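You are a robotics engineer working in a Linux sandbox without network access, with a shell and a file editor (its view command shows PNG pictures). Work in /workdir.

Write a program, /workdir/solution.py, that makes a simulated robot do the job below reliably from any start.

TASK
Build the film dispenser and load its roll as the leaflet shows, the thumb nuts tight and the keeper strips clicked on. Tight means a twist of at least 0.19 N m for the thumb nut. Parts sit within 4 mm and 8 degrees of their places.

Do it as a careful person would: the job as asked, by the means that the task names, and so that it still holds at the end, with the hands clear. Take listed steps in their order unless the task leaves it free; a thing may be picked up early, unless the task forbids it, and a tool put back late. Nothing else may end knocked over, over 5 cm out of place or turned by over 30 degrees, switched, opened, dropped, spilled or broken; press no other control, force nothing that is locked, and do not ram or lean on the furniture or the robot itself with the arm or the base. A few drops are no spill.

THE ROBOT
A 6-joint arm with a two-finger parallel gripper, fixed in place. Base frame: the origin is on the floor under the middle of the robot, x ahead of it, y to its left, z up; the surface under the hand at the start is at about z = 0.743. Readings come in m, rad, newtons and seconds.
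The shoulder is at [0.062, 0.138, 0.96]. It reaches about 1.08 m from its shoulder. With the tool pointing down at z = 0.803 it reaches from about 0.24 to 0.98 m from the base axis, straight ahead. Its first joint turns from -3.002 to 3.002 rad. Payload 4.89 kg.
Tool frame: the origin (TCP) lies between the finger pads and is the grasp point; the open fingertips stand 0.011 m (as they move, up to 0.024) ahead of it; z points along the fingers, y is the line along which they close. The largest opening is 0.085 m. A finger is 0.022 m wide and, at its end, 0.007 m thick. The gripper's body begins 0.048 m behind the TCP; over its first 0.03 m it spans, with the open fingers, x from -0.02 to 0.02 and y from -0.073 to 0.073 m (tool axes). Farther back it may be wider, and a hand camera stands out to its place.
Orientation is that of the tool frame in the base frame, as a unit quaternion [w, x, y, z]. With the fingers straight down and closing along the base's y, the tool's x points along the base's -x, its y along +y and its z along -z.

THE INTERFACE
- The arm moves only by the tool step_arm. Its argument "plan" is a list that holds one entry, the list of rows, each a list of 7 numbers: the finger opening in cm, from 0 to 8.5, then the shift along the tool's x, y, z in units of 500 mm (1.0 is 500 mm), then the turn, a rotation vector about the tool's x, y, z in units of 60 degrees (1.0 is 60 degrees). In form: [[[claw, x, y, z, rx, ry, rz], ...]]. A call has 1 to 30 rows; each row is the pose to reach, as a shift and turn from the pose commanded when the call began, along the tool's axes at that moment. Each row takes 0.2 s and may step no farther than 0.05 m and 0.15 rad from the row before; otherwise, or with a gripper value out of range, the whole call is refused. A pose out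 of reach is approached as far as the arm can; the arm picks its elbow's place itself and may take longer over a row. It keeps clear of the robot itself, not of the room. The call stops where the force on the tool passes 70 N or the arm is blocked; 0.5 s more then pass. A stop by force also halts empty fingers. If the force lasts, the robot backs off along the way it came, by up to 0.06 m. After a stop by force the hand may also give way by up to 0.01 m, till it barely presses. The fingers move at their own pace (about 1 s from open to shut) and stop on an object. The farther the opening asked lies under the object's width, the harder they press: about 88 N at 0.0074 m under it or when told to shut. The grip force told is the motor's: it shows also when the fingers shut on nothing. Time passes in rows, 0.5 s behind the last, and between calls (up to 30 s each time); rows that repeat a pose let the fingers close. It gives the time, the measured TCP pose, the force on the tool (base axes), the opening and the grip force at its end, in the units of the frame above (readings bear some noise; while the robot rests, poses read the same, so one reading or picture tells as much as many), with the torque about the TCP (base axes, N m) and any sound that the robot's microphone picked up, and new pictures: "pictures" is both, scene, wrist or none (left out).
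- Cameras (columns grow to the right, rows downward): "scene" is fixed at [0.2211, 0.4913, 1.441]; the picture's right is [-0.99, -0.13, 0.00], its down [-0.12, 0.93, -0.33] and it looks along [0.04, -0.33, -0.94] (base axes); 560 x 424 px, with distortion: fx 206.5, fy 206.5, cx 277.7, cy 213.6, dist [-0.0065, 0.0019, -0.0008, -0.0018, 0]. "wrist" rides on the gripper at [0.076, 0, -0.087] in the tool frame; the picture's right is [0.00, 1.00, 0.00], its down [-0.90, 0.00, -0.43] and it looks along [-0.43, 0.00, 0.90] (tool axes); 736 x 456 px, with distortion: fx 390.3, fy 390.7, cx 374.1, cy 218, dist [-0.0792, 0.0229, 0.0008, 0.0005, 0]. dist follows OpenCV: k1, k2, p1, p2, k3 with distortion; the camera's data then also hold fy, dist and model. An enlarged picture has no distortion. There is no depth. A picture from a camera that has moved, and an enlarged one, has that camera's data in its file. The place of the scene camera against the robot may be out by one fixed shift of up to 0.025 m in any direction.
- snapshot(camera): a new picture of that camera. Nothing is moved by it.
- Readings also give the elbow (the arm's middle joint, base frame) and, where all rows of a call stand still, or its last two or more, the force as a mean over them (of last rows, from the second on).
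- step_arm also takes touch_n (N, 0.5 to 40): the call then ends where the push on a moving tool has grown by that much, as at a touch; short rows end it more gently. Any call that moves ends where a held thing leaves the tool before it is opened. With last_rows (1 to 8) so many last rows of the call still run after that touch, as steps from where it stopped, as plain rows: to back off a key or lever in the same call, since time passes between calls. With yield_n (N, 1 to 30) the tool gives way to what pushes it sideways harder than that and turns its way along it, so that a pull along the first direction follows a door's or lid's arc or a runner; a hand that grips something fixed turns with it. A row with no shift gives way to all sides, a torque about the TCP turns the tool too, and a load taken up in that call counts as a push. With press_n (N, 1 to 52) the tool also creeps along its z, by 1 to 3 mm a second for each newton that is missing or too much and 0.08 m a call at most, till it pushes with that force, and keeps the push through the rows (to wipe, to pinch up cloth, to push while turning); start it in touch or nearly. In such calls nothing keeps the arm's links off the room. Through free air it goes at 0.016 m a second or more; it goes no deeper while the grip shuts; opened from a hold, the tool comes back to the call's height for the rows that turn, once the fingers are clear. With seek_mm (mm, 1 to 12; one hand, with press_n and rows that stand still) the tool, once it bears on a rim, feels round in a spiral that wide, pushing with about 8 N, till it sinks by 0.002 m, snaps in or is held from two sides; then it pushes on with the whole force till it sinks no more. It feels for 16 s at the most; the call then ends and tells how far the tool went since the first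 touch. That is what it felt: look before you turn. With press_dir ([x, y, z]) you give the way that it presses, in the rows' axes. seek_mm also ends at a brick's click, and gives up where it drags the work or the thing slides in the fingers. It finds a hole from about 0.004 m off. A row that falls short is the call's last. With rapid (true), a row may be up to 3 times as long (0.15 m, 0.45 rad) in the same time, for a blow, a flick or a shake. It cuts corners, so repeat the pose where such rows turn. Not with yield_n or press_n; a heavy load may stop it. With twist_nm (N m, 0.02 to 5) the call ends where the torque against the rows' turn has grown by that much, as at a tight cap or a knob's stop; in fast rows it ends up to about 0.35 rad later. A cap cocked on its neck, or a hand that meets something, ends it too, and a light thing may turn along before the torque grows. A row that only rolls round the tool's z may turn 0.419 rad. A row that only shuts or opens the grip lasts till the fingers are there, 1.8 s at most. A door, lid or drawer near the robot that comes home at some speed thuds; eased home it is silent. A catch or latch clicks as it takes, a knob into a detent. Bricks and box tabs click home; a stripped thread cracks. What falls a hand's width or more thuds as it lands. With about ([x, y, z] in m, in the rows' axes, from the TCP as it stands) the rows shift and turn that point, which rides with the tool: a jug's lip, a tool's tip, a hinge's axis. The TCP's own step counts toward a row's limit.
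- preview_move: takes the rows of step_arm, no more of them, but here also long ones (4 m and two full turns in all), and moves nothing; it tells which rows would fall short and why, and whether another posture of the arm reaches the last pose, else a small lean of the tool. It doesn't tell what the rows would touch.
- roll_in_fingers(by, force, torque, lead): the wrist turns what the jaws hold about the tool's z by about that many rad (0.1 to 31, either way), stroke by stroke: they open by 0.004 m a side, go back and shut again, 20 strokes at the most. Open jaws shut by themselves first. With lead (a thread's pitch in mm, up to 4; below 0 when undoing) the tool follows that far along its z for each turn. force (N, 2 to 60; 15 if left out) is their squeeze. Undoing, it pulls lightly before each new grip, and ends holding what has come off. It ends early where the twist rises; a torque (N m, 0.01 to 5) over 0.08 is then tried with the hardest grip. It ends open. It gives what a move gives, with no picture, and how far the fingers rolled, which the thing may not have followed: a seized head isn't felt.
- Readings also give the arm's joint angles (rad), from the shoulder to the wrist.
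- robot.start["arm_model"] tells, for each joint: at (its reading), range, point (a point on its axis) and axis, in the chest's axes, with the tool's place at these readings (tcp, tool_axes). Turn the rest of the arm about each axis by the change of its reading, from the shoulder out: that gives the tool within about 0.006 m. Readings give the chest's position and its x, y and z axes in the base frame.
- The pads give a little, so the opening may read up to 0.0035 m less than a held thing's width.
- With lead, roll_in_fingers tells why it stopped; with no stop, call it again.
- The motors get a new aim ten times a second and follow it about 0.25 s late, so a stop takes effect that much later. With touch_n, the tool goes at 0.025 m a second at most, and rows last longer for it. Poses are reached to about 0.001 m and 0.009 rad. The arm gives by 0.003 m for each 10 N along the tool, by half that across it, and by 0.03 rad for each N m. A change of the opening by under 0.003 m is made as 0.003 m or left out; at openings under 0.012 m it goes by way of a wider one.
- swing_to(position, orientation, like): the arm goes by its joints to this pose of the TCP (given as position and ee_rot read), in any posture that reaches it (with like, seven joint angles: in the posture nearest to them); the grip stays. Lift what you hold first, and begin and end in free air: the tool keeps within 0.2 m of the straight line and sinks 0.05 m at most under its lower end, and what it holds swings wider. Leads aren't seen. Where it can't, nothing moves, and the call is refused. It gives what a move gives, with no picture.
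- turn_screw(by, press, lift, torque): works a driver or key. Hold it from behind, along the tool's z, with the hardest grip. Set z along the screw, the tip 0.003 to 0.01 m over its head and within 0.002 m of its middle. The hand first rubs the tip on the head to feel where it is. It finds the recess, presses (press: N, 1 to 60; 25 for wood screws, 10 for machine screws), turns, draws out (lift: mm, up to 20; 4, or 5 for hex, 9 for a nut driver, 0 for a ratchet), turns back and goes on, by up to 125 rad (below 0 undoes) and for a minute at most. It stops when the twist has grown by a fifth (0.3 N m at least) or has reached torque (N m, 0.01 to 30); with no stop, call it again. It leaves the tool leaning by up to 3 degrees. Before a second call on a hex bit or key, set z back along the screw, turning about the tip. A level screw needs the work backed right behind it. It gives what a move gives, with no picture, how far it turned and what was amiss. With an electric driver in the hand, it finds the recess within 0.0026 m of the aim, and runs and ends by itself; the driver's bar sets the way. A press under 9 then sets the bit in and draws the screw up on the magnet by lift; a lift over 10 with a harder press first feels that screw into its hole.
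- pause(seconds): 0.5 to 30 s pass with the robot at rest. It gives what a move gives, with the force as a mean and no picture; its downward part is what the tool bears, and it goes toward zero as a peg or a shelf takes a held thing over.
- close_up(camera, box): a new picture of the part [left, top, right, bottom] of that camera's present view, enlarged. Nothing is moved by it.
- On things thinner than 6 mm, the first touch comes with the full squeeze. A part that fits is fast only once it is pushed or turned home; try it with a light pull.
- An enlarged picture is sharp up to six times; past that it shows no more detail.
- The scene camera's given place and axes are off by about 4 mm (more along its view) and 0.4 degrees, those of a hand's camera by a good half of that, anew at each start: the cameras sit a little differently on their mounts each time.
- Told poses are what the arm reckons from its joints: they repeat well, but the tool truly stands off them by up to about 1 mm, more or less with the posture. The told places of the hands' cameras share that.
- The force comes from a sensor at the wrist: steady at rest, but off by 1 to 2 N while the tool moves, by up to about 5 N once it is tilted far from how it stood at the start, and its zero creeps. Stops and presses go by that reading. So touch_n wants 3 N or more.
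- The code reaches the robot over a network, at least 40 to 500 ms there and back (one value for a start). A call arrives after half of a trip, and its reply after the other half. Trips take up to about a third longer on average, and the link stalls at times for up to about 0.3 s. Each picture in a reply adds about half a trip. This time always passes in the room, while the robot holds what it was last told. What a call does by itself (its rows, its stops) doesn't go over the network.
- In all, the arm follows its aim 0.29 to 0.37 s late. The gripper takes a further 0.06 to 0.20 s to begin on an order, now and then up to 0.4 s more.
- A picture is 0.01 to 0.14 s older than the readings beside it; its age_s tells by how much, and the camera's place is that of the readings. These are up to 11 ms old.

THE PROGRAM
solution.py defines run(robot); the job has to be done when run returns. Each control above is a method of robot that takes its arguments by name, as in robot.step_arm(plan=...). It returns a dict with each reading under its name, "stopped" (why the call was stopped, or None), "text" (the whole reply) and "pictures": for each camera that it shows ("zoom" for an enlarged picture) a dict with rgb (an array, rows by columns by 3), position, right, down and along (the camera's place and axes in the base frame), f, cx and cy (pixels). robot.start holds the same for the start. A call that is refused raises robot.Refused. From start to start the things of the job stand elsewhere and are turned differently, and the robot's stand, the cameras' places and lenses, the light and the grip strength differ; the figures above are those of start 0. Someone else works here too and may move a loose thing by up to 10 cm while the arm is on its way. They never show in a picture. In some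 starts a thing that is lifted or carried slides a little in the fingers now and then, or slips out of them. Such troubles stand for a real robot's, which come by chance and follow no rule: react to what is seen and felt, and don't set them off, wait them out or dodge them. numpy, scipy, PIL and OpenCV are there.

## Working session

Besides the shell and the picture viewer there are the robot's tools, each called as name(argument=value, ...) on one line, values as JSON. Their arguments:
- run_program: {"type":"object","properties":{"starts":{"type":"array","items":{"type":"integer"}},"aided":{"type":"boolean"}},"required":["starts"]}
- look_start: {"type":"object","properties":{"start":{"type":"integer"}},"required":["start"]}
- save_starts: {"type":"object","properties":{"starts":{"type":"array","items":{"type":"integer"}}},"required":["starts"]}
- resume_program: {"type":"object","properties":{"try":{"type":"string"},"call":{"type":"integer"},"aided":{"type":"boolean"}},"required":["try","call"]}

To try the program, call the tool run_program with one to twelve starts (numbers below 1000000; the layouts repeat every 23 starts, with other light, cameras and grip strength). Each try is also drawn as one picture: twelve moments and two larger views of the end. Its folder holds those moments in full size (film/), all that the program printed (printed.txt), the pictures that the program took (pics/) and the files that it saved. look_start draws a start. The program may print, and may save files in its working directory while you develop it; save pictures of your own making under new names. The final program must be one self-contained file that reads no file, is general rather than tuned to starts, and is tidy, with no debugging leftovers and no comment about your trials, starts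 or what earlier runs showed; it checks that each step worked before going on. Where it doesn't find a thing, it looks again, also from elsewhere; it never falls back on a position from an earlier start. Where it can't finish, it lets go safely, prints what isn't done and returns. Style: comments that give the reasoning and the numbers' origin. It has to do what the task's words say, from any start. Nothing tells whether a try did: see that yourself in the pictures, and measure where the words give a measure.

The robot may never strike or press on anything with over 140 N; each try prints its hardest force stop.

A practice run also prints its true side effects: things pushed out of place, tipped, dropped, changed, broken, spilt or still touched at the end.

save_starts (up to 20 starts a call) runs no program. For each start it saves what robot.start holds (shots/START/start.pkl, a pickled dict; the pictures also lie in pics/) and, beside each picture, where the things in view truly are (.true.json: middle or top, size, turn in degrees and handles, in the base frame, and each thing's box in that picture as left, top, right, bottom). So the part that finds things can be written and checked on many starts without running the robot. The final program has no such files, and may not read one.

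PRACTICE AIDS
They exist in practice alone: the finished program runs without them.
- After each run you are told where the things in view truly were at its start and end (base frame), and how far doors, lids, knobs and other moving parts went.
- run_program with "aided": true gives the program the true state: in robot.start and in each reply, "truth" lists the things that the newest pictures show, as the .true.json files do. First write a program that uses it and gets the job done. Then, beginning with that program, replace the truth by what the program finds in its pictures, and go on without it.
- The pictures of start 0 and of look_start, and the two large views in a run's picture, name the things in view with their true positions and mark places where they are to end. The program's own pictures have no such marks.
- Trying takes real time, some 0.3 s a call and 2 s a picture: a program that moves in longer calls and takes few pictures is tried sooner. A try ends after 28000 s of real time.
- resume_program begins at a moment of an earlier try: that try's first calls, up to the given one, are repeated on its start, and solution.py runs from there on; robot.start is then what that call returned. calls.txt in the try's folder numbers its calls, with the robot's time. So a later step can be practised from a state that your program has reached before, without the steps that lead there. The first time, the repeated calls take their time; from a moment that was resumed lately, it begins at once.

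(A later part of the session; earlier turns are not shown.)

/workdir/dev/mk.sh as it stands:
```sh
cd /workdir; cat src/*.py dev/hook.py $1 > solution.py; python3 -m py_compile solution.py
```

```bash
cd /workdir; cat src/70_grips.py src/55_world.py
```

```text
# --------------------------------------------------------------------------
# Choosing grips.
# --------------------------------------------------------------------------

# squeeze: how far under the part's width the fingers are sent (mm; 3 give about 25 N, 7 about 65 N).
# rim, rest: how far above its seat the part stops if it misses its place, and if it finds it
# but is not yet pressed or screwed home (the kit's mm). lean: the most that the tool may lean
# against the part while fitting it (degrees).
Handling = collections.namedtuple("Handling", "squeeze rim rest lean")
HANDLING = {
    "cheek": Handling(7, BASE.stud_top - BASE.top, 0, 12),
    "nut": Handling(6, BASE.stud_top - BASE.top - CHEEK.foot, 7, 25),
    "roller": Handling(7, CHEEK.top - CHEEK.roller_floor + ROLLER.radius - ROLLER.pin_radius, 0, 12),
    "bar": Handling(8, CHEEK.top - CHEEK.bar_floor + BAR.radius - BAR.pin_radius, 0, 12),
    "keeper": Handling(9, KEEPER.pocket, 1.4, 0),
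    "roll": Handling(3.5, 22, 0, 25),
    "post": Handling(8, BASE.socket_top - BASE.top, 2, 25),
    "dish": Handling(5, POST.top - POST.shoulder, 0, 25),
}

# cost ranks the grips; fits tells whether the part can be fitted in this grip or has to be set
# down and taken anew.
Grip = collections.namedtuple("Grip", "cost part pose width opening fits")


def pinches(part):
    """Where to pinch a part: (cost, place of the fingertips, closing direction, width, good for fitting)."""
    x, y, z = part.pose[:3, :3].T
    kind, scale = part.kind, part.scale
    if kind in RODS:
        rod, across = RODS[kind], unit(np.cross(UP, x))
        # The camera can measure a held rod only if one end is right under it, 72 mm from the TCP.
        best, past_axis = rod.half_length * scale - 72 * MM, 2.5 * MM + 0.12 * rod.radius * scale
        for way, off, tilt in itertools.product((1, -1), np.arange(-6, 5) * 12 * MM, (0, 14, -14, 28, -28)):
            if abs(best + off) < rod.half_body * scale - 12 * MM:
                closing = turn(*x * tilt * DEG)[:3, :3] @ across
                tip = part.place - way * (best + off) * x - past_axis * np.cross(x, closing)
                yield abs(off) / 0.04 + abs(tilt) / 20, tip, way * closing, 2 * rod.radius * scale, -MM < off < 0.03
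    elif kind == "cheek" and upright(part):
        tab = (CHEEK.roller_slot + CHEEK.bar_slot) / 2
        for way, along in itertools.product((1, -1), (0, tab, -tab)):
            tip = part.to_world((along, CHEEK.wall / 2 - CHEEK.half_width, CHEEK.top - 18))
            yield abs(along) / tab, tip, way * y, CHEEK.wall * scale, along == 0
    elif kind == "cheek":
        for way in (1, -1):
            yield 0, part.to_world((0, CHEEK.half_width - 18, CHEEK.foot / 2)), way * z, CHEEK.foot * scale, False
    elif kind == "keeper":
        wide, tall = 2 * KEEPER.half_width * scale, KEEPER.top * scale
        closing, wide, tall = (y, wide, tall) if abs(y[2]) < 0.7 else (z, tall, wide)
        for way, along in itertools.product((1, -1), (0, 20, -20, 45, -45)):
            # One that has to be turned over is taken by its upper edge, which leaves the hand room to lean.
            tip = part.to_world((along, 0, KEEPER.top / 2)) + (3 * MM - tall / 2 if upright(part) else 1.5 * MM) * UP
            yield abs(along) / 40, tip, way * closing, wide, upright(part) and along == 0
    else:
        radius, height = {"nut": (NUT.radius, 4.5), "post": (POST.radius, 16), "dish": (DISH.radius, 6)}[kind]
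        tip = part.to_world((0, 0, height)) if upright(part) else part.middle - 5 * MM * UP
        if abs(z[2]) > 0.7:
            closings = [unit(np.cross(z, level(angle))) for angle in np.arange(24) * 15 * DEG]
        else:
            closings = [way * unit(np.cross(z, UP)) for way in (1, -1)]
        for closing in closings:
            if 2 * radius * scale < WIDE_OPEN - 4 * MM:
                yield 0, tip, closing, 2 * radius * scale, upright(part)
            if kind == "dish" and upright(part):
                # The flat finger bridges the wall's hollow side, which makes the wall 2 mm thicker.
                wall = (DISH.radius - DISH.inner) * scale + 2 * MM
                yield 1, tip + 3 * MM * z + (radius * scale - wall / 2) * closing, closing, wall, True


def drawn_back(pose, by):
    """The tool's pose moved up between its finger pads' planes."""
    closing = pose[:3, 1]
    return shift(*by * unit(UP - closing[2] * closing)) @ pose


def in_hand(part, tool):
    """The part in the tool's frame. A round one is spun about its axis to stand square to the fingers."""
    pose = inverse(tool) @ part.pose
    if part.kind in RODS:
        pose = pose @ turn(x=np.arctan2(pose[2, 1], -pose[2, 2]))
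    elif part.kind in ROUND:
        pose = pose @ turn(z=np.arctan2(-pose[1, 0], pose[1, 1]))
    return part.at(pose)


class Planner:
    def __init__(self, pilot):
        self.pilot, self.arm, self.world = pilot, pilot.arm, pilot.world

    def room(self, pose, width, opening, but=None):
        """The hand's least gap to other things (6 mm at most) as it comes to this pose and shuts to width."""
        arm = self.arm
        hands = [arm.hand(drawn_back(pose, 15 * MM), opening), arm.hand(pose, opening), arm.hand(pose, width)]
        return clearance([*hands, arm.wrist(pose)], self.world.obstacles(but), 6 * MM)

    def workable(self, pose, width):
        """Whether the arm reaches the pose and the approach to it, and stays off the table."""
        arm = self.arm
        return arm.reaches(pose) and arm.reaches(drawn_back(pose, 45 * MM)) and all(
            body.bounds[0][2] > self.world.table + 1.2 * MM for body in (arm.hand(pose, width), arm.wrist(pose)))

    def placing(self, step, held, width, roll=0.0):
        """(tool's pose in the seat's frame, opening to let go) for the best way to fit a held part, or None.

        Ways that have the last joint near this roll are preferred."""
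        arm, seat = self.arm, step.seat(self.world.base).pose
        turns = {"cheek": 1, **dict.fromkeys(ROUND, 24)}.get(step.kind, 2)
        ways = [(abs(tilt) / 10, turn(z=2 * np.pi * k / turns) @ turn(x=tilt * DEG) @ inverse(held.pose))
                for k in range(turns) for tilt in ((0, 12, -12, 24, -24) if step.kind in RODS else (0,))]
        for _, way in sorted(ways, key=lambda entry: entry[0] + 0.2 * abs(arm.roll_of(seat @ entry[1]) - roll)):
            if self.workable(seat @ way, width):
                for gap, least in ((12 * MM, 3 * MM), (5 * MM, 0)):
                    if self.room(seat @ way, width, min(width + gap, WIDE_OPEN)) > least:
                        return way, min(width + gap, WIDE_OPEN)
        return None

    def grips(self, part, failed):
        """The grips on a part that the arm reaches. Those near the failed poses cost more."""
        leans = (0, 12, -12, 25, -25, 36, -36, 44, -44)
        for (cost, tip, closing, width, fits), lean in itertools.product(pinches(part), leans):
            pointing = unit(closing[2] * closing - UP)
            # A leaning finger is raised so that its lower corner, 11 mm off its middle, goes no deeper.
            pose = (tool_pose(tip, closing, pointing) @ shift(z=-11 * MM * abs(np.sin(lean * DEG)))
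                    @ turn(y=lean * DEG) @ shift(z=-fingertip(width)))
            if not self.arm.reaches(pose):
                continue
            if part.kind in ROUND and not upright(part):
                # The nearer to its top side it is taken, the farther the hand can turn it up.
                cost += 10 * (1 + pose[:3, 2] @ part.pose[:3, 2])
            else:
                cost += (lean / 20) ** 2 + abs(lean) / 20
            cost += 0.15 * abs(self.arm.roll_of(pose))
            for other in failed:
                cost += 1.5 * np.exp(-length(pose[:3, 3] - other[:3, 3]) / 0.02 - length(pose[:3, 1] - other[:3, 1]))
            yield Grip(cost, part, pose, width, None, fits and abs(lean) <= HANDLING[part.kind].lean)

    def approach(self, grip):
        """(cost, opening) of the best way into a grip. Wide fingers forgive errors, but they need room."""
        ways = []
        for cost, gap in ((1, 6 * MM), (0.3, 11 * MM), (0, 18 * MM)):
            opening = min(grip.width + gap, WIDE_OPEN)
            if not ways or self.workable(grip.pose, opening):
                ways.append((cost + max(0.0, 4 - self.room(grip.pose, grip.width, opening, grip.part) / MM), opening))
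        return min(ways)

    def grip(self, part, step, failed=()):
        """The best grip on a part for this step, or None."""
        best, regripping = Grip(30, *[None] * 5), 4
        for grip in sorted(self.grips(part, failed), key=lambda grip: grip.cost):
            if grip.cost + regripping * (not grip.fits) >= best.cost or not self.workable(grip.pose, grip.width):
                continue
            cost, opening = self.approach(grip)
            if grip.cost + cost < best.cost:
                fits = grip.fits and self.placing(step, in_hand(part, grip.pose), grip.width) is not None
                grip = grip._replace(cost=grip.cost + cost + regripping * (not fits), opening=opening, fits=fits)
                best = min(best, grip, key=lambda grip: grip.cost)
        return best if best.part else None

    def touches(self, part):
        """The tool's poses that rest the shut fingertips on a part, square to the base's walls."""
        near = part.skin[length((part.skin - part.middle)[:, :2]) < 9 * MM]
        top = np.array([*part.middle[:2], max(near[:, 2], default=part.middle[2])])
        for lean, aside, quarters in itertools.product((0, 0.3, 0.6), (0, 7 * MM, -7 * MM), range(4)):
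            pointing = unit(lean * self.arm.outward(top) - UP)
            closing = unit(np.cross(level(bearing(self.world.base.pose[:3, 0]) + quarters * np.pi / 2), pointing))
            pose = tool_pose(top, closing, pointing) @ shift(aside, 0, -fingertip(0))
            yield raised(pose, top[2] - self.arm.hand(pose, 0).bounds[0][2])

    def dragging(self, part, step):
        """The tool's poses at both ends of the stroke that drags a part to where it is best gripped."""
        world, strokes = self.world, []

        def gap(move):
            return clearance([part.moved(raised(move, 3 * MM))], world.obstacles(), MM)

        headings = [bearing(world.base.pose[:3, 0]) + eighths * np.pi / 4 for eighths in range(8)]
        for heading, distance in itertools.product(headings, (25 * MM, 45 * MM)):
            moves = [shift(*share * distance * level(heading)) for share in np.linspace(0, 1, 6)]
            moved = part.moved(moves[-1])
            if world.inside_edge(moved.middle) < 0.05 or min(map(gap, moves)) < gap(moves[0]) - 2 * MM:
                continue
            for pose in self.touches(part):
                if (self.workable(pose, 0) and self.workable(moves[-1] @ pose, 0)
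                        and all(self.room(move @ pose, 0, 0) > MM for move in moves)):
                    if grip := self.grip(moved, step):
                        strokes.append((grip.cost + distance / 0.05, pose, moves[-1] @ pose))
                    break
        if not strokes:
            raise Setback(f"the {part.kind} can't be got at")
        return min(strokes, key=lambda stroke: stroke[0])[1:]

    def best_lie(self, width):
        """The held part on the plane z = 0, as near upright as the hand can bring it without touching that plane.

        Let go there, it falls onto the nearest face, so a part that was upside down takes two goes.
        One that has slid up between the pads is let go a few millimetres over the plane."""
        held = self.world.held
        axis = np.eye(3)[1 if held.kind in ROUND else 0]
        for drop, tilt, way in itertools.product((MM, 15 * MM), np.arange(0, 181, 3) * DEG, (1, -1)):
            part = lying(held.kind, turn(*way * tilt * axis), held.scale)
            pose = part.pose @ inverse(held.pose)
            hand = self.arm.hand(pose, width)
            lift = max(0.0, MM - hand.bounds[0][2], 4 * MM - hand.skin[hand.to_own(hand.skin)[:, 2] < -20, 2].min())
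            if pose[2, 2] < -0.5 and lift < drop:
                return part.at(raised(part.pose, lift))
        raise Setback("the part can't be set down")

    def setting_down(self, width):
        """The tool's pose that puts the held part on a free and handy spot of the table."""
        arm, world, held = self.arm, self.world, self.world.held
        resting = self.best_lie(width)
        hub, ahead = np.array([*arm.shoulder[:2], world.table]), bearing(arm.outward(arm.place))
        spots = [spot for radius in np.arange(0.45, 0.87, 0.04) for swing in range(-90, 91, 3)
                 if world.inside_edge(spot := hub + radius * level(ahead + swing * DEG)) > 0.07]
        spots.sort(key=lambda spot: length(spot - arm.place))
        for gap, spot in itertools.product((35 * MM, 22 * MM, 10 * MM), spots):
            if min(body.distance(spot[None])[0] for body in world.obstacles()) < gap:
                continue
            parts = [resting.moved(shift(*spot) @ turn(z=angle)) for angle in np.arange(12) * 30 * DEG]
            for part in sorted(parts, key=lambda part: abs(arm.roll_of(part.pose @ inverse(held.pose)))):
                pose = part.pose @ inverse(held.pose)
                if (arm.reaches(drawn_back(pose, 0.06), 0.02) and arm.wrist(pose).bounds[0][2] > world.table + 0.01
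                        and clearance([part], world.obstacles(), gap) >= gap
                        and min(map(world.inside_edge, part.skin[::20])) > gap
                        and self.room(pose, width, width + 12 * MM) > 5 * MM):
                    return pose
        raise Setback("there is no room to set the part down")


# --------------------------------------------------------------------------
# What stands where, and moving about between it.
# --------------------------------------------------------------------------

TABLE_GUESS = 0.743  # as the task gives it; the fingertips feel the true height
SURE = 0.3           # sightings that a part's edges bear out score over this, mere guesses under it


class World:
    def __init__(self):
        self.base = self.rest = self.outline = None
        # Until the leaflet has been seen, anything up to its height may be in the way.
        unknown = Shape()
        unknown.box((-2, -2, 0), (2, 2, 0.29))
        self.leaflet = Body("leaflet", shift(z=TABLE_GUESS), 1.0, unknown)
        self.loose = {}    # part: how well it was seen
        self.fitted = {}   # name of the step: its part, in the base's frame
        self.held = None   # in the tool's frame

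    @property
    def table(self):
        return self.base.place[2] if self.base else TABLE_GUESS

    def enter(self, step):
        self.fitted[step.name], self.held = step.seat(self.base.at(np.eye(4))), None
        self.loose = {part: seen for part, seen in self.loose.items()
                      if self.missing()[part.kind] and not (part.kind == step.kind and step.holds(self.base, part))}

    def on_base(self, but=None):
        return [part.moved(self.base.pose) for name, part in self.fitted.items() if name != but]

    def over_plate(self, point):
        return (np.abs(self.base.to_own(point)[:2]) < (BASE.half_length, BASE.half_width)).all()

    def floor(self, point):
        """The height of the plate or the table under this point."""
        return self.table + self.over_plate(point) * BASE.top * self.base.scale

    def inside_edge(self, point):
        """How far the point is inside the table's edge."""
        return cv2.pointPolygonTest(self.outline, (float(point[0]), float(point[1])), True)

    def fixed(self):
        return [body for body in (self.base, self.leaflet, *self.on_base()) if body]

    def obstacles(self, but=None):
        return [body for body in (*self.fixed(), *self.loose, self.rest) if body and body is not but]

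    def missing(self):
        """How many parts of each kind are neither fitted nor held."""
        placed = [part.kind for part in (*self.fitted.values(), self.held) if part]
        return collections.Counter(step.kind for step in STEPS) - collections.Counter(placed)

    def likeliest(self, kind):
        parts = sorted((part for part in self.loose if part.kind == kind), key=self.loose.get, reverse=True)
        return parts[:self.missing()[kind]]

    def all_found(self, *kinds):
        return all(sum(self.loose[part] > SURE for part in self.likeliest(kind)) == self.missing()[kind]
                   for kind in kinds)

    def add(self, part, quality):
        """Enters a sighting, unless a better one claims its place. Mere guesses go once they aren't needed."""
        rivals = [other for other in self.loose if same_place(part, other)]
        if all(self.loose[other] <= quality for other in rivals):
            self.loose = {other: seen for other, seen in self.loose.items() if other not in rivals}
            self.loose[part] = quality
        if self.all_found(part.kind):
            self.loose = {other: seen for other, seen in self.loose.items() if seen > SURE or other.kind != part.kind}


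class Pilot:
    """Takes the hand, and what it holds, from pose to pose without touching anything."""

    def __init__(self, arm, world):
        self.arm, self.world = arm, world

    def bodies(self, pose, opening=None):
        held = [self.world.held.moved(pose)] if self.world.held else []
        return [self.arm.hand(pose, opening), self.arm.wrist(pose), *held]

    def free(self, pose, gap, opening=None):
        return (self.arm.reaches(pose, 0.001) and self.arm.radius(pose[:3, 3]) > 0.25
                and clearance(self.bodies(pose, opening), self.world.obstacles(), gap) >= gap)

    def height(self, pose):
        """How high the lowest point of the hand and its load is over the table."""
        return min(body.bounds[0][2] for body in self.bodies(pose, 0.0)) - self.world.table

    def at_height(self, pose, height):
        """The pose brought to that height, and toward the middle of the arm's reach if that demands it."""
        arm, pose = self.arm, raised(pose, height - self.height(pose))
        for _ in range(30):
            if arm.reaches(pose):
                break
            pose = shift(*np.copysign(5 * MM, 0.6 - arm.radius(pose[:3, 3])) * arm.outward(pose[:3, 3])) @ pose
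        return pose

    def profile(self, poses, floors, opening):
        """The least heights, none under its floor, at which these poses clear everything, or None."""
        heights = []
        for pose, floor in zip(poses, floors):
            trials = floor + np.array([0, 0.012, 0.024, 0.036, 0.05, 0.065, 0.085, 0.11, 0.15, 0.2, 0.26, 0.32])
            heights.append(next((h for h in trials if self.free(self.at_height(pose, h), 13 * MM, opening)), None))
            if heights[-1] is None:
                return None
        # The arm lags and cuts corners, so it rises a row early, and by no more than 25 mm a row.
        rows = np.arange(len(poses))
        return (np.array(heights) - 25 * MM * np.maximum(np.abs(rows - rows[:, None]) - 1, 0)).max(1)

    def route(self, goal, opening):
        """Poses of a free way from above the tool to above goal: straight, or bent to keep low.

        A part is carried low and over the table, so that a fall would do little harm. While some
        part's place is unknown, and with an empty hand, the way is higher than any part."""
        arm, world, start = self.arm, self.world, self.arm.commanded
        low = 0.022 if world.held and world.all_found(*LIES) else 0.065
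        half, span = arm.between(start, goal, [0.5])[0], (goal - start)[:3, 3] * (1, 1, 0)
        routes = []
        for bend in (0, 0.25, -0.25, 0.5, -0.5):
            corner = shift(*bend * np.cross(UP, span)) @ half
            poses = [start, *arm.way(start, corner, 0.12), *arm.way(corner, goal, 0.12)]
            if bend and world.held and world.inside_edge(corner[:3, 3]) < 0.08:
                continue
            floors = [low if world.held else max(low, self.height(pose)) for pose in poses]
            heights = self.profile(poses, floors, opening)
            if heights is not None:
                heights[[0, -1]] = np.maximum(heights[[0, -1]], (self.height(start), self.height(goal)))
                routes.append(((heights ** 2).sum(), [self.at_height(*entry) for entry in zip(poses, heights)]))
                if not world.held or length(span) < 0.1:
                    break
        if not routes:
            raise Setback("there is no free way")
        return min(routes, key=lambda entry: entry[0])[1]

    def travel(self, goal, opening=None):
        """Goes to goal and rests there. Empty fingers go to this opening on the way."""
        arm, held = self.arm, self.world.held
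        opening = None if held else opening
        first, *across = self.route(goal, opening)
        if length(first[:3, 3] - arm.commanded[:3, 3]) > 2 * MM:
            self.leg(first, speed=0.12)
        arm.opening = arm.opening if opening is None else opening
        # An empty hand goes twice as fast.
        across = across if held else across[::-2][::-1]
        if length(across[-1][:3, 3] - goal[:3, 3]) > 2 * MM:
            self.leg(*across)
            self.leg(goal, speed=0.12, rest=2)
        else:
            self.leg(*across[:-1], goal, rest=2)
        if opening is not None and abs(arm.width - opening) > 3 * MM:
            arm.set_opening(opening)

    def leg(self, *goals, **options):
        stopped = self.arm.move(*goals, **options)
        self.check_hold()
        if stopped:
            raise Setback(f"the arm was stopped: {stopped}")

    def check_hold(self):
        held = self.world.held
        if held and (not self.arm.squeezing or self.arm.width < self.arm.held_width - 2.5 * MM):
            self.world.held = None
            raise Lost(f"the {held.kind} slipped out of the fingers", held.moved(self.arm.pose))
```

```bash
cd /workdir; cat src/60_eyes.py; cat dev/hook.py dev/drop.py
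```

```text
# --------------------------------------------------------------------------
# Looking. All of it is done with the wrist camera, whose mount is measured
# against the base.
# --------------------------------------------------------------------------

class Eyes:
    # The fingers fill the picture's lower part, so things are put above its middle.
    AIM = unit([0, -0.17, 1])

    def __init__(self, robot, pilot):
        self.robot, self.pilot, self.arm, self.world = robot, pilot, pilot.arm, pilot.world
        self.mount = inverse(self.arm.pose) @ Picture(robot.start["pictures"]["wrist"]).told
        self.mount_error = np.eye(4)
        self.colours = self.bench = None
        self.tours, self.false_leads = 0, []

    def look(self, zoom=False):
        if zoom:
            rows, columns = np.shape(self.robot.start["pictures"]["wrist"]["rgb"])[:2]
            box = [int(0.135 * columns), 0, int(0.865 * columns), int(0.73 * rows)]
            data = self.robot.close_up(camera="wrist", box=box)["pictures"]["zoom"]
        else:
            data = self.robot.snapshot(camera="wrist")["pictures"]["wrist"]
        fingers = Body("hand", self.arm.pose, MM, hand_shape(int(round(self.arm.width / MM)), True))
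        return Picture(data, self.mount_error, [fingers])

    def viewpoint(self, target, distance, roll=0.0, pointing=-UP):
        """The tool's pose for a picture of target. Where it has to, it leans or stays farther off.

        Leaning outward or inward adds to the arm's reach; leaning to the right keeps the arm off its mast."""
        arm, outward = self.arm, self.arm.outward(target)
        leans = (0, 0.1, -0.1, 0.2, -0.2, 0.3, -0.3, 0.4, 0.5, 0.6, 0.7, 0.8)
        for right, farther, lean in itertools.product((0, 0.2, 0.4, 0.7), (0, 0.04, 0.08, 0.14, 0.2), leans):
            along, place = unit(pointing + lean * outward + right * np.cross(outward, UP)), np.array(target, float)
            for _ in range(3):
                pose = arm.pose_with(place, along, np.clip(roll, -2.7, 2.7))
                place += target - apply(pose @ self.mount, self.AIM * (distance + farther))
                place += max(0.0, 0.3 - arm.radius(place)) * arm.outward(place)
            if arm.reaches(pose, 0.01) and self.pilot.free(pose, 20 * MM, WIDE_OPEN):
                return pose
        raise Setback("no place to look from")

    def look_from(self, pose, zoom=False):
        self.pilot.travel(pose, WIDE_OPEN)
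        return self.look(zoom)

    def view(self, target, distance, roll=0.0, pointing=-UP, zoom=False):
        return self.look_from(self.viewpoint(target, distance, roll, pointing), zoom)

    # ---- The base ----

    def find_base(self):
        """Sweeps round the robot until the base shows. Returns a picture of it."""
        arm = self.arm
        ahead = bearing(arm.outward(arm.place))
        for radius, swing in itertools.product((0.65, 0.8, 0.5), (0, 30, -30, 60, -60, 90, -90)):
            with contextlib.suppress(Setback):
                return self.home_in(arm.shoulder + radius * level(ahead + swing * DEG))
        raise Setback("the base was not found")

    def home_in(self, place):
        """Looks for a pale plate round place and makes sure from above that it is the base."""
        for least in (0.55, 0.7, 0.7):
            target = np.array([*place[:2], TABLE_GUESS + BASE.top * MM])
            picture = self.view(target, 0.46)
            score, base = spot_base(picture, target, np.geomspace(0.92, 1.24, 6) * MM)
            if score < least:
                break
            place = base.place
            if length(place - target) < 0.05:
                fit = fit_either_way(base, [picture], (5 * MM, 5 * MM, 12 * MM, 0, 0, 0.03))
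                if fit.support > 0.7:
                    self.world.base = fit.body
                    return picture
        raise Setback("the base is not here")

    def measure_base(self):
        """Measures the base and the camera's mount together, from views all round and a touch."""
        world, arm = self.world, self.arm
        middle, views = world.base.middle, ((0.42, 0, 0), (0.3, 85, 0), (0.28, 155, 0), (0.22, 0, 0.25), (0.3, -85, 0))
        pictures = [self.view(middle, distance, roll * DEG, unit(lean * arm.outward(middle) - UP), zoom=True)
                    for distance, roll, lean in views if roll < 90 or arm.radius(middle) < 0.8]
        base = fit_either_way(world.base, pictures[:1], (3 * MM, 3 * MM, 5 * MM, 0, 0, 0.01)).body
        error, fits = self.mount_error, []
        for picture in pictures:
            fits.append(Fit(base, [picture.remounted(error)], (5 * MM, 5 * MM, 7 * MM, 0.006, 0.006, 0.01)))
            base, error = calibrate(base, error, fits)
        fits = [Fit(base, [picture.remounted(error)], (MM, MM, MM, 0.002, 0.002, 0.003)) for picture in pictures]
        if any(fit.support < 0.6 or length(fit.change[:3]) > 2 * MM for fit in fits):
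            raise Setback("the views of the base don't agree")
        world.base = base
        touched = self.feel(base.to_world((0, 0, BASE.top)))
        world.base, self.mount_error = calibrate(base, error, fits, touched)

    def feel(self, point):
        """The point, near this one, at which the shut fingertips meet something on their way down."""
        arm = self.arm
        above = arm.pose_with(point + (fingertip(0) + 15 * MM) * UP, -UP, 0)
        self.pilot.travel(above, 0.0)
        arm.tare()
        felt = arm.move(raised(above, -30 * MM), speed=0.015, touch_n=4)
        if felt:
            arm.rows([arm.commanded] * 3, press_n=4)
        touched = arm.place - fingertip(0) * UP
        arm.move(above)
        if not felt:
            raise Setback("the base is not where it was seen")
        return touched

    def locate_base(self, picture, others=()):
        """Follows the base as it slides a little under the work. False if the picture doesn't bear it out."""
        world = self.world
        for spread in ((MM, MM, 0, 0, 0, 0.005), (6 * MM, 6 * MM, 0, 0, 0, 0.03)):
            fit = Fit(world.base, [picture], spread, others, riders=world.on_base())
            if fit.presence > 0.7:
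                world.base = fit.body
                return True
        return False

    def base_turn(self, pivot):
        """How far the base has turned about the pivot since it was last seen."""
        world = self.world
        fit = Fit(world.base, [self.look()], (MM, MM, 0, 0, 0, 0.04), frame=pivot, riders=world.on_base())
        world.base = fit.body
        return abs(fit.change[5])

    def find_base_again(self):
        """Finds the base, with all that is on it, after somebody has moved it."""
        world, old = self.world, self.world.base
        size = 2 * old.scale * np.array([BASE.half_length, BASE.half_width])
        for roll in (0, 1.2, -1.2):
            picture = self.view(old.middle, 0.55, roll)
            view = TopView(picture, old.to_world((0, 0, BASE.top)), 0.36, 4 * MM)
            covered = (1 - self.colours.maps(picture)["table"]) * (1 - picture.silhouette([world.leaflet]))
            held = self.pilot.bodies(self.arm.pose)[2:]
            fits = []
            for _, place in view.patches(view.of(covered), size, 45, 0.3, 2):
                for angle in (0, np.pi):
                    base = old.at(raised(place, -BASE.top * old.scale) @ turn(z=angle))
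                    fits.append(Fit(base, [picture], (12 * MM, 12 * MM, 0, 0, 0, 0.06), held,
                                    riders=[part.moved(base.pose) for part in world.fitted.values()]))
            fit = max(fits, key=lambda fit: fit.support, default=None)
            if fit and fit.presence > 0.7:
                world.base = fit.body
                return
        raise Setback("the base was not found again")

    # ---- The loose parts ----

    def set_up(self):
        """Finds the base, the leaflet and the parts."""
        world = self.world
        self.colours = Colours(self.find_base(), world.base)
        # The base stands about square to the bench, whose frame has y away from the robot.
        outward = bearing(self.arm.outward(world.base.place))
        outward += wrap(bearing(world.base.pose[:3, 1]) - outward, np.pi / 2)
        self.bench, self.tours = shift(*world.base.place) @ turn(z=outward - np.pi / 2), 0
        pictures = list(self.tour())
        leaflet = spot_leaflet(pictures, self.colours, world.base, level(outward))
        if not leaflet:
            raise Setback("the leaflet was not found")
        world.leaflet = leaflet
        self.measure_base()
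        pictures = [picture.remounted(self.mount_error) for picture in pictures]
        world.leaflet = spot_leaflet(pictures, self.colours, world.base, level(outward)) or leaflet
        world.outline = spot_table(pictures, self.colours, world.base.place)
        self.locate_rest(pictures, [self.take_stock(picture) for picture in pictures], world.base.place, 0.7)

    def tour(self):
        """Overlapping pictures of the whole bench. Each tour looks from other places than the last."""
        aside, back, roll = ((0, 0, 0), (0.18, -0.08, 0.6), (-0.18, 0.08, -0.6))[self.tours % 3]
        self.tours += 1
        for column, x in enumerate((-0.38, 0, 0.38)):
            for y in (-0.22, -0.06, 0.1, 0.26)[::(-1) ** column]:
                target = apply(self.bench, (x + aside, y + back, 0))
                # This roll lays the picture's long side along the bench.
                square = wrap(bearing(self.arm.outward(target)) - bearing(self.bench[:3, 1])) - 0.25
                with contextlib.suppress(Setback):
                    yield self.view(target, 0.48, square + roll)

    def take_stock(self, picture, sought=None, radius=0.42):
        """Strikes out the parts that the picture shows to be gone and enters those that it shows.

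        A strip of the plate between fitted parts can pass for a part, so there only the sought kind counts."""
        world, maps = self.world, loose_maps(picture, self.colours, self.world)
        for part in list(world.loose):
            top = part.skin[part.skin[:, 2] >= part.middle[2]]
            if picture.shows(top, world.fixed()).mean() > 0.8 and cover(picture, maps, part) < 0.35:
                del world.loose[part]
        centre = picture.on_level(picture.to_pixels(self.AIM), world.table)
        for quality, part in sorted(spot_parts(picture, maps, centre, radius, world), key=lambda entry: -entry[0]):
            if world.inside_edge(part.middle) < -0.05 or (world.over_plate(part.middle) and part.kind != sought):
                continue
            if quality > SURE or not any(same_place(part, lead) for lead in self.false_leads if lead.kind == part.kind):
                world.add(part, quality)
        return maps

    def search(self, kind, near):
        """Looks round near, then over the base and then the whole bench, till all parts of this kind are found."""
        world = self.world
        places = [np.array([*point[:2], world.table]) for point in (near, world.base.place)]
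        views = (self.view(place, 0.4, roll) for place in places for roll in (0, 1.5, -1.5))
        for picture in itertools.chain(views, self.tour()):
            self.take_stock(picture, kind)
            if world.all_found(kind):
                break

    def two_views(self, part):
        """Pictures of a part from either side of its length, 30 degrees apart, which together tell its height."""
        distance = 0.21 + 0.5 * length((part.bounds[1] - part.bounds[0])[:2])
        outward = self.arm.outward(part.middle)
        across = part.level_frame[:3, 1] if part.kind not in ROUND else np.cross(UP, outward)
        # The second view is reckoned from the first, so the side with less room has to come first.
        pairs = []
        for side in sorted((across, -across), key=lambda side: -side @ outward):
            with contextlib.suppress(Setback):
                first = self.viewpoint(part.middle, distance, 0, unit(-UP - 0.3 * side))
                second = self.viewpoint(part.middle, distance, 0, unit(first[:3, 2] + 0.57 * side))
                pairs.append((min((second - first)[:3, 2] @ side, 0.35), first, second))
        if not pairs:
            raise Setback(f"the {part.kind} can't be looked at")
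        return [self.look_from(pose) for pose in max(pairs, key=lambda pair: pair[0])[1:]]

    def side_views(self, part):
        """Enlarged pictures of a long part's two flanks, from about 45 degrees."""
        for side in np.outer((1, -1), part.level_frame[:3, 1]):
            # The camera is turned to the outside, where its own tilt adds to that of the tool.
            pointing = unit(-UP - 0.55 * side)
            roll = self.arm.roll_of(tool_pose(part.middle, np.cross(side, UP), pointing))
            yield self.view(part.middle, 0.21, roll, pointing, zoom=True)

    def inspect(self, guess):
        """The part's exact pose; what lies round it is entered too."""
        world = self.world
        pictures = self.two_views(guess)
        maps = [self.take_stock(picture, guess.kind, 0.22) for picture in pictures]
        near = [part for part in world.loose if part.kind == guess.kind and length(part.middle - guess.middle) < 0.03]
        guess = min(near, key=lambda part: length(part.middle - guess.middle), default=guess)
        world.loose.pop(guess, None)
        fit = fit_closely(guess, pictures, maps, world)
        if fit.presence < 0.6 or min(cover(*view, fit.body) for view in zip(pictures, maps)) < 0.4:
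            self.false_leads.append(guess)
            raise Lost(f"the {guess.kind} is not where it seemed to be", guess)
        part = pocket_down(fit.body, list(self.side_views(fit.body))) if guess.kind == "keeper" else fit.body
        world.add(part, 1.0)
        self.locate_rest(pictures, maps, part.middle, 0.16)
        return part

    def locate_rest(self, pictures, maps, centre, radius):
        """Renews what is known of the rest within radius of centre."""
        world = self.world
        points = [spot_wood(*view, centre, radius, world) for view in zip(pictures, maps)]
        if world.rest:
            points.append(world.rest.skin[length((world.rest.skin - centre)[:, :2]) > radius])
        world.rest = Cloud(np.vstack(points)) if sum(map(len, points)) else None

    def last_look(self, part):
        """The part as seen from just above it; somebody may have moved it while the arm was on its way."""
        world, picture = self.world, self.look()
        maps = loose_maps(picture, self.colours, world)
        fit = Fit(part, with_maps([picture], [maps], part.kind), (MM, MM, 0, 0, 0, 0.01 * (part.kind not in ROUND)),
                  world.fixed(), part.level_frame)
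        if fit.presence < 0.5:
            del world.loose[part]
            raise Lost(f"the {part.kind} has been moved", part)
        return fit.body

    def locate_held(self, picture):
        """Measures the held part, which may have slid or turned between the pads, and returns it."""
        arm, world = self.arm, self.world
        part, pads = world.held.moved(arm.pose), arm.pose @ shift(z=fingertip(arm.width) - 6 * MM)
        still = Fit(part, [picture], (MM, 0.6 * MM, 0.6 * MM, 0.004, 0.008, 0.006), frame=pads)
        slid = Fit(part, [picture], (6 * MM, 0.6 * MM, 4 * MM, 0.01, 0.12, 0.01), frame=pads)
        fit = slid if slid.support > still.support + 0.08 else still
        if part.kind in RODS:
            fit = fit_ends(fit.body, [picture])
        # Some 80 % of a held part's edges show; only 65 % of a bar's, which is as dark as the shade under it.
        if fit.presence < (0.58 if part.kind == "bar" else 0.7):
            raise Setback(f"the {part.kind} has shifted in the fingers")
        world.held = in_hand(part.at(fit.body.pose), arm.pose)
        return world.held.moved(arm.pose)

    def locate_seat(self, step, picture, held):
        """The step's seat, measured on the very part that takes it: the cheeks have play on their studs."""
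        world, seat = self.world, step.seat(self.world.base)
        if step.kind in RODS:
            return seat
        bodies = [world.base, *world.on_base()]
        cheeks = [body for body in bodies if body.kind == "cheek" and step.kind == "keeper"]
        taker = min(cheeks, key=lambda cheek: length(cheek.place - seat.place), default=world.base)
        others = [held, *(body for body in bodies if body is not taker)]
        fit = Fit(taker, [picture], (0.5 * MM, 0.5 * MM, 0, 0, 0, 0.004), others, seat.pose)
        return seat.at(seat.pose @ nudge(fit.change))

    def views_along_slots(self, target, distance):
        """Pictures of the base from its left, its right and above; the first two show the floors of the slots."""
        along = make_pose(target, self.world.base.pose[:3, :3]) @ turn(x=np.pi)
        roll = wrap(self.arm.roll_of(along), np.pi)
        for roll in (roll, roll - np.copysign(np.pi, roll), 0):
            picture = self.view(target, distance, roll)
            if not self.locate_base(picture):
                self.find_base_again()
                raise Setback("the base has been moved")
            yield picture

    def sees_fitted(self, step, picture):
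        """Whether the picture shows the step's part in its seat, or None if that is hidden."""
        world, seat = self.world, step.seat(self.world.base)
        others = [world.base, *world.on_base(but=step.name)]
        fit = Fit(seat, [picture], (MM, 0 if step.kind == "bar" else MM, 0.5 * MM, 0.005, 0.005, 0.005), others)
        if fit.share_seen < 0.3:
            return None
        if step.kind == "bar":
            # A bar's dark flank may not show against the shade under it, but a slot without a pin shows blue.
            x = (BAR.half_body + BAR.half_length) / 2
            pins = seat.to_world([[(side * x, y, BAR.pin_radius) for y in (0, -1.5, 1.5)] for side in (-1, 1)])
            empty = sample(self.colours.maps(picture)["cheek"], picture.project(pins)).min(1) > 0.9
            return fit.presence > 0.3 and not empty.any() if picture.shows(pins[:, 0], others).all() else None
        part = fit_ends(fit.body, [picture], others).body if step.kind in RODS else fit.body
        return fit.presence > 0.55 and step.holds(world.base, part)




# ---------------- dev hooks ----------------
import time,pickle,traceback,sys
np.set_printoptions(suppress=True,precision=1,linewidth=250)
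_LOG=open('log.txt','w'); _T0=time.time(); _S=SimpleNamespace(n=0,clock=0,truth=None,pics=0,b=None)
def _log(*a): print(f'[{_S.n} {_S.clock:.0f}s]',*a,file=_LOG,flush=True)
_STD=('clock','position','ee_rot','force','moment','width','gripper_force','joint angles','elbow','chest position','chest axes','mean force',"joints allow a turn about the tool's z of")
_NAME={'base':'dispenser base','cheek':'side cheek','nut':'thumb nut','keeper':'keeper strip','post':'dish post','dish':'cup dish','roller':'cradle roller','bar':'guide bar','roll':'narrow film roll'}
class _Robot:
    def __init__(s,r): s.r=r; s.start=r.start; s.Refused=r.Refused
    def __getattr__(s,k):
        def f(**kw):
            _S.n+=1; r=getattr(s.r,k)(**kw); _S.clock=r.get('clock',_S.clock)
            if k in('snapshot','close_up'): _S.truth=r.get('truth'); return r
            extra=[l[:110] for l in r['text'].split('\n') if l.split(':')[0] not in _STD and l.strip()]
            opts={a:b for a,b in kw.items() if a not in('plan','press_dir')}
            if extra or opts: _log('  ',k,opts,np.array(r['position'])*1000,'F',np.array(r['force']),'Mz',r['moment'][2],'w',r['width'],r['gripper_force'],extra)
            return r
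        return f
def _err(b):
    T=[t for t in _S.truth or [] if t['name']==_NAME.get(b.kind)]
    if not T: return ''
    c=b.to_world(np.mean([np.vstack(skins_of(b.shape)).min(0),np.vstack(skins_of(b.shape)).max(0)],0))
    t=min(T,key=lambda t:length(c-t['centre'])); return f"err {(c-t['centre'])*1000} tilt {t['tilt']}"
_Fit=Fit.__init__
def _fit(s,body,pictures,spread,*a,**k):
    _Fit(s,body,pictures,spread,*a,**k)
    fr=sys._getframe(1)
    while fr.f_code.co_name.startswith('<'): fr=fr.f_back
    who=fr.f_code.co_name
    if who in('fit_lying','fit_ends'): return
    _log('  fit',who,body.kind,'%.2f/%.2f'%(s.support,s.presence),'n',sum(len(p.points) for p in s.probes),s.change*1000,_err(s.body),'pic',[getattr(p,'no',0) for p in pictures][:2])
    for p in s.probes:
        if hasattr(p.picture,'no'):
            im=_S.ims.setdefault(p.picture.no,p.picture.rgb[:,:,2::-1].astype(np.uint8).copy())
            for q,o in zip(p.pixels,p.matches(1.5)[0]): cv2.circle(im,tuple(int(round(v*16)) for v in q),12,(0,255,0) if o else (0,0,255),-1,cv2.LINE_AA,4)
            cv2.imwrite(f'o{p.picture.no:04d}.jpg',im)
    for k in list(_S.ims)[:-3]: del _S.ims[k]
_S.ims={}
Fit.__init__=_fit
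def _wrap(cls,name,show):
    f=getattr(cls,name)
    def g(s,*a,**k):
        t=time.process_time(); r=f(s,*a,**k); show(s,a,r,time.process_time()-t); return r
    setattr(cls,name,g)
def _looked(s,a,r,t):
    r.no=_S.n; d={k:v for k,v in r.data.items() if k!='rgb'}; w=s.world
    pack=lambda b:b and (b.kind,b.pose,b.scale)
    _S.shots[r.no]=dict(data=d,tool=s.arm.pose,width=s.arm.width,C=s.mount_error,truth=_S.truth,base=pack(w.base),held=pack(w.held),fitted={k:pack(v) for k,v in w.fitted.items()},loose=[(pack(b),q) for b,q in w.loose.items()],leaflet=(w.leaflet.pose,w.leaflet.scale,w.leaflet.shape.boxes),colours=s.colours and vars(s.colours),bench=s.bench,held_width=s.arm.held_width,opening=s.arm.opening)
_S.shots={}
_wrap(Eyes,'look',_looked)
_wrap(Planner,'grip',lambda s,a,r,t:_log(' grip',a[0].kind,a[0].middle*1000,'r %.2f'%s.arm.radius(a[0].middle),r and 'cost %.1f fits %d lean %.0f roll %.1f open+%.0f'%(r.cost,r.fits,np.arccos(min(1,-r.pose[2,2]))/DEG,s.arm.roll_of(r.pose),(r.opening-r.width)*1000),'t %.1f'%t))
_wrap(Builder,'lower',lambda s,a,r,t:_log(' lower short %.1f'%(r*1000)))
_wrap(Eyes,'set_up',lambda s,a,r,t:_log('SETUP scale %.4f'%(s.world.base.scale*1000),s.world.base.place*1000,' '.join(sorted(b.kind+('' if upright(b) else 'L')+'%.0f'%(100*q) for b,q in s.world.loose.items())),'cpu %.0f'%t))
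_wrap(Eyes,'feel',lambda s,a,r,t:_log(' feel %.1f'%((r[2]-a[0][2])*1000)))
_wrap(Eyes,'sees_fitted',lambda s,a,r,t:_log(' sees',a[0].name,r))
_fe=fit_ends
def fit_ends(rod,*a):
    f=_fe(rod,*a); _log('  ends',rod.kind,'%.2f/%.2f'%(f.support,f.presence),f.count,'%.1f'%(length(f.body.place-rod.place)*1000),_err(f.body)); return f
_print=print
def print(*a,**k):
    if 'file' not in k:
        _log('PRINT',*a)
        if str(a[0]).endswith(': done'): return
    _print(*a,**k)
_run=run
def run(robot):
    try: _run(_Robot(robot))
    except Exception: _log(traceback.format_exc()); _print(traceback.format_exc()[-600:])
    pickle.dump(_S.shots,open('shots.pkl','wb'))
    _print('calls',_S.n,'clock',_S.clock,'wall %.0f cpu %.0f'%(time.time()-_T0,time.process_time()))

# ---- dev: injected drops ----
_D=SimpleNamespace(plan=None,seen=set(),rng=None,b=None)
_P_DROP=0.4
_pick=Builder.pick
def _pick2(s,grip):
    step=[t for t in STEPS if t not in s.done][0]
    if _D.rng is None: _D.rng=np.random.default_rng(int(np.asarray(s.robot.start['pictures']['wrist']['rgb']).sum()))
    _D.plan=None; _D.b=s; g=_pick(s,grip)
    if step.name not in _D.seen and _D.rng.random()<_P_DROP*(0.5 if step.kind=='nut' else 1):
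        _D.plan=['base',_D.rng.integers(0,12)] if _D.rng.random()<0.6 else ['any',_D.rng.integers(0,25)]
    _D.seen.add(step.name); return g
Builder.pick=_pick2
_rows=Arm.rows
def _rows2(s,poses,openings=None,**o):
    w=_D.b and _D.b.world
    if _D.plan and w.held and not o and not openings:
        for k,p in enumerate(poses):
            if _D.plan[0]=='any' or w.floor(w.held.moved(p).middle)>w.table: _D.plan[1]-=1
            if _D.plan[1]<0 and k<27:
                shut=s.opening; b=w.held.moved(p); _D.plan=None
                poses=(poses+poses[-1:]*3)[:k+3]
                _rows(s,poses,[shut]*k+[min(_D.b.grip.width+4*MM,WIDE_OPEN)]*3)
                _rows(s,[s.commanded]*3)
                _rows(s,[s.commanded]*2,[shut]*2); r='the held thing left the tool'
                _print(f'*DROP {b.kind} at',np.round(w.base.to_own(b.middle))); _log('INJECT',b.kind,np.round(w.base.to_own(b.middle)))
                return r
    return _rows(s,poses,openings,**o)
Arm.rows=_rows2
Builder.ATTEMPTS=6
```

```bash
cd /workdir; sh dev/mk.sh; grep -n "PRINT\| grip " runs/047_start324/log.txt | cut -c1-200 | sed -n 1,60p
```

```text
19:[49 64s]  grip cheek [498.  630.3 765.3] r 0.77 cost 0.2 fits 1 lean 0 roll 1.5 open+18 t 0.0
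20:[49 64s]  grip cheek [444.8 494.7 765.4] r 0.63 cost 0.2 fits 1 lean 0 roll -1.1 open+18 t 0.0
22:[54 94s]  grip cheek [445.7 495.3 764.8] r 0.63 cost 0.2 fits 1 lean 0 roll -1.1 open+18 t 0.0
34:[73 124s] PRINT left cheek: done
35:[73 124s]  grip cheek [498.  630.3 765.3] r 0.77 cost 0.2 fits 1 lean 0 roll 1.5 open+18 t 0.0
37:[78 132s]  grip cheek [498.3 630.2 764.7] r 0.77 cost 0.2 fits 1 lean 0 roll 1.5 open+18 t 0.0
49:[97 164s] PRINT right cheek: done
50:[97 164s]  grip nut [409.3 604.  750.9] r 0.70 cost 0.0 fits 1 lean 0 roll 0.1 open+18 t 0.1
51:[97 164s]  grip nut [254.8 512.7 751.6] r 0.55 cost 0.0 fits 1 lean 0 roll -0.1 open+18 t 0.1
52:[97 164s]  grip nut [356.3 570.1 751.6] r 0.64 cost 0.0 fits 1 lean 0 roll -0.2 open+18 t 0.2
53:[97 164s]  grip nut [335.8 612.5 751.6] r 0.67 cost 0.0 fits 1 lean 0 roll -0.1 open+18 t 0.1
55:[102 174s]  grip nut [409.3 604.1 751.5] r 0.70 cost 0.0 fits 1 lean 0 roll 0.1 open+18 t 0.1
108:[172 325s] PRINT rear left nut: done
109:[172 325s]  grip nut [254.8 512.7 751.6] r 0.55 cost 0.0 fits 1 lean 0 roll -0.1 open+18 t 0.1
110:[172 325s]  grip nut [356.8 570.1 751.2] r 0.64 cost 0.0 fits 1 lean 0 roll -0.2 open+18 t 0.2
111:[172 325s]  grip nut [335.8 612.5 751.6] r 0.67 cost 0.0 fits 1 lean 0 roll -0.1 open+18 t 0.1
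113:[177 334s]  grip nut [254.9 512.3 751.5] r 0.55 cost 0.0 fits 1 lean 0 roll -0.1 open+18 t 0.1
168:[249 486s] PRINT front left nut: done
169:[249 486s]  grip nut [357.5 571.6 750.7] r 0.64 cost 0.0 fits 1 lean 0 roll -0.2 open+18 t 0.2
170:[249 486s]  grip nut [336.7 613.5 750.5] r 0.67 cost 0.0 fits 1 lean 0 roll -0.1 open+18 t 0.1
172:[254 494s]  grip nut [336.  612.4 751.9] r 0.67 cost 0.0 fits 1 lean 0 roll -0.1 open+18 t 0.1
176:[267 515s] PRINT rear right nut: the nut slipped out of the fingers
177:[270 518s]  grip nut [571.4 269.5 761.5] r 0.58 cost 0.2 fits 1 lean 0 roll 1.0 open+18 t 0.5
179:[275 526s]  grip nut [574.3 269.7 765. ] r 0.58 cost 13.1 fits 0 lean 44 roll 0.0 open+18 t 0.1
182:[284 542s] PRINT rear right nut: the fingers met something
183:[284 542s]  grip nut [574.3 269.7 765. ] r 0.58 cost 14.5 fits 0 lean 44 roll 0.0 open+18 t 0.1
185:[289 548s]  grip nut [574.3 269.8 765.3] r 0.58 cost 14.4 fits 0 lean 44 roll 0.0 open+18 t 0.1
188:[295 560s] PRINT rear right nut: the fingers met something
189:[295 560s]  grip nut [574.3 269.8 765.3] r 0.58 cost 15.8 fits 0 lean 44 roll 0.0 open+18 t 0.1
191:[300 566s]  grip nut [574.3 269.8 764.8] r 0.58 cost 16.1 fits 0 lean 44 roll 0.0 open+18 t 0.1
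194:[306 577s] PRINT rear right nut: the fingers met something
195:[306 577s]  grip nut [574.3 269.8 764.8] r 0.58 cost 17.5 fits 0 lean 44 roll 0.0 open+18 t 0.1
197:[311 582s]  grip nut [574.4 269.6 764.6] r 0.58 cost 17.8 fits 0 lean 44 roll 0.0 open+18 t 0.1
200:[320 597s] PRINT rear right nut: the fingers met something
201:[320 597s]  grip nut [574.4 269.6 764.6] r 0.58 cost 19.1 fits 0 lean 44 roll 0.0 open+18 t 0.1
203:[325 602s]  grip nut [574.2 269.7 765.1] r 0.58 cost 18.5 fits 0 lean 44 roll 0.0 open+18 t 0.1
206:[334 618s] PRINT rear right nut: the fingers met something
207:[334 618s]  grip nut [574.2 269.7 765.1] r 0.58 cost 19.9 fits 0 lean 44 roll 0.0 open+18 t 0.2
209:[339 623s]  grip nut [574.1 269.7 765.4] r 0.58 cost 19.6 fits 0 lean 44 roll 0.0 open+18 t 0.1
212:[348 638s] PRINT rear right nut: the fingers met something
213:[348 638s]  grip nut [574.1 269.7 765.4] r 0.58 cost 21.1 fits 0 lean 44 roll 0.0 open+18 t 0.2
215:[353 643s]  grip nut [574.4 269.7 764.5] r 0.58 cost 22.0 fits 0 lean 44 roll 0.0 open+18 t 0.2
218:[362 658s] PRINT rear right nut: the fingers met something
219:[362 658s]  grip nut [574.4 269.7 764.5] r 0.58 cost 23.3 fits 0 lean 44 roll 0.0 open+18 t 0.3
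221:[367 664s]  grip nut [574.3 269.6 764.8] r 0.58 cost 22.9 fits 0 lean 44 roll 0.0 open+18 t 0.2
224:[376 678s] PRINT rear right nut: the fingers met something
225:[376 678s]  grip nut [574.3 269.6 764.8] r 0.58 cost 24.3 fits 0 lean 44 roll 0.0 open+18 t 0.3
227:[381 684s]  grip nut [574.5 269.9 764.7] r 0.58 cost 24.6 fits 0 lean 44 roll 0.0 open+18 t 0.2
230:[387 696s] PRINT rear right nut: the fingers met something
231:[387 696s] PRINT rear right nut: giving up
232:[387 696s] PRINT Not done: rear right nut, front right nut, rear roller, front roller, rear bar, front bar, left keeper, right keeper, film roll, post, dish
```

run_program(starts=[324], aided=true)

```text
start 324: the program ran to its end; ended at 1304 s after 702 calls; force stops 0; side effects: none; picture: runs/048_start324/film.png
truly, at the start (base frame, m): dispenser base middle [0.635, 0.281, 0.758], turned -51.0 degrees; side cheek middle [0.446, 0.495, 0.765], turned -167.0 degrees; side cheek middle [0.499, 0.63, 0.765], turned 48.0 degrees; cradle roller middle [0.854, 0.076, 0.764], turned -36.0 degrees; guide bar middle [0.669, 0.005, 0.749], turned -34.0 degrees; cradle roller middle [0.888, 0.123, 0.764], turned -36.0 degrees; guide bar middle [0.823, 0.032, 0.759], turned -36.0 degrees; narrow film roll middle [0.987, 0.241, 0.767], turned 22.0 degrees; dish post middle [0.29, 0.586, 0.761], turned -89.0 degrees; cup dish middle [0.341, 0.434, 0.754], turned -117.0 degrees; thumb nut middle [0.255, 0.512, 0.752], turned -155.0 degrees; thumb nut middle [0.357, 0.57, 0.752], turned 123.0 degrees; thumb nut middle [0.337, 0.612, 0.752], turned 145.0 degrees; thumb nut middle [0.41, 0.604, 0.752], turned 75.0 degrees; keeper strip middle [0.439, 0.242, 0.749], turned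 15.0 degrees; keeper strip middle [0.571, 0.108, 0.749], turned 45.0 degrees
truly, at the end (base frame, m): dispenser base middle [0.634, 0.281, 0.758], turned -51.0 degrees; side cheek middle [0.592, 0.393, 0.775], turned 129.0 degrees; side cheek middle [0.733, 0.216, 0.775], turned -51.0 degrees; guide bar middle [0.702, 0.335, 0.784], turned -51.0 degrees; cradle roller middle [0.648, 0.291, 0.778], turned -52.0 degrees; guide bar middle [0.624, 0.273, 0.784], turned -51.0 degrees; narrow film roll middle [0.663, 0.304, 0.803], turned -51.0 degrees; dish post middle [0.581, 0.238, 0.771], turned -138.0 degrees; cup dish middle [0.581, 0.238, 0.795], turned -153.0 degrees; thumb nut middle [0.558, 0.383, 0.767], turned 53.0 degrees; thumb nut middle [0.718, 0.185, 0.767], turned -59.0 degrees; thumb nut middle [0.768, 0.225, 0.767], turned -47.0 degrees; thumb nut middle [0.608, 0.423, 0.767], turned -59.0 degrees; keeper strip middle [0.717, 0.237, 0.798], turned -51.0 degrees; keeper strip middle [0.609, 0.372, 0.798], turned 129.0 degrees; leaflet middle [0.821, 0.53, 0.867], turned -36.0 degrees
right cheek: the cheek has been moved
The dispenser is built and loaded.
calls 702 clock 1304.0 wall 1018 cpu 119
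```

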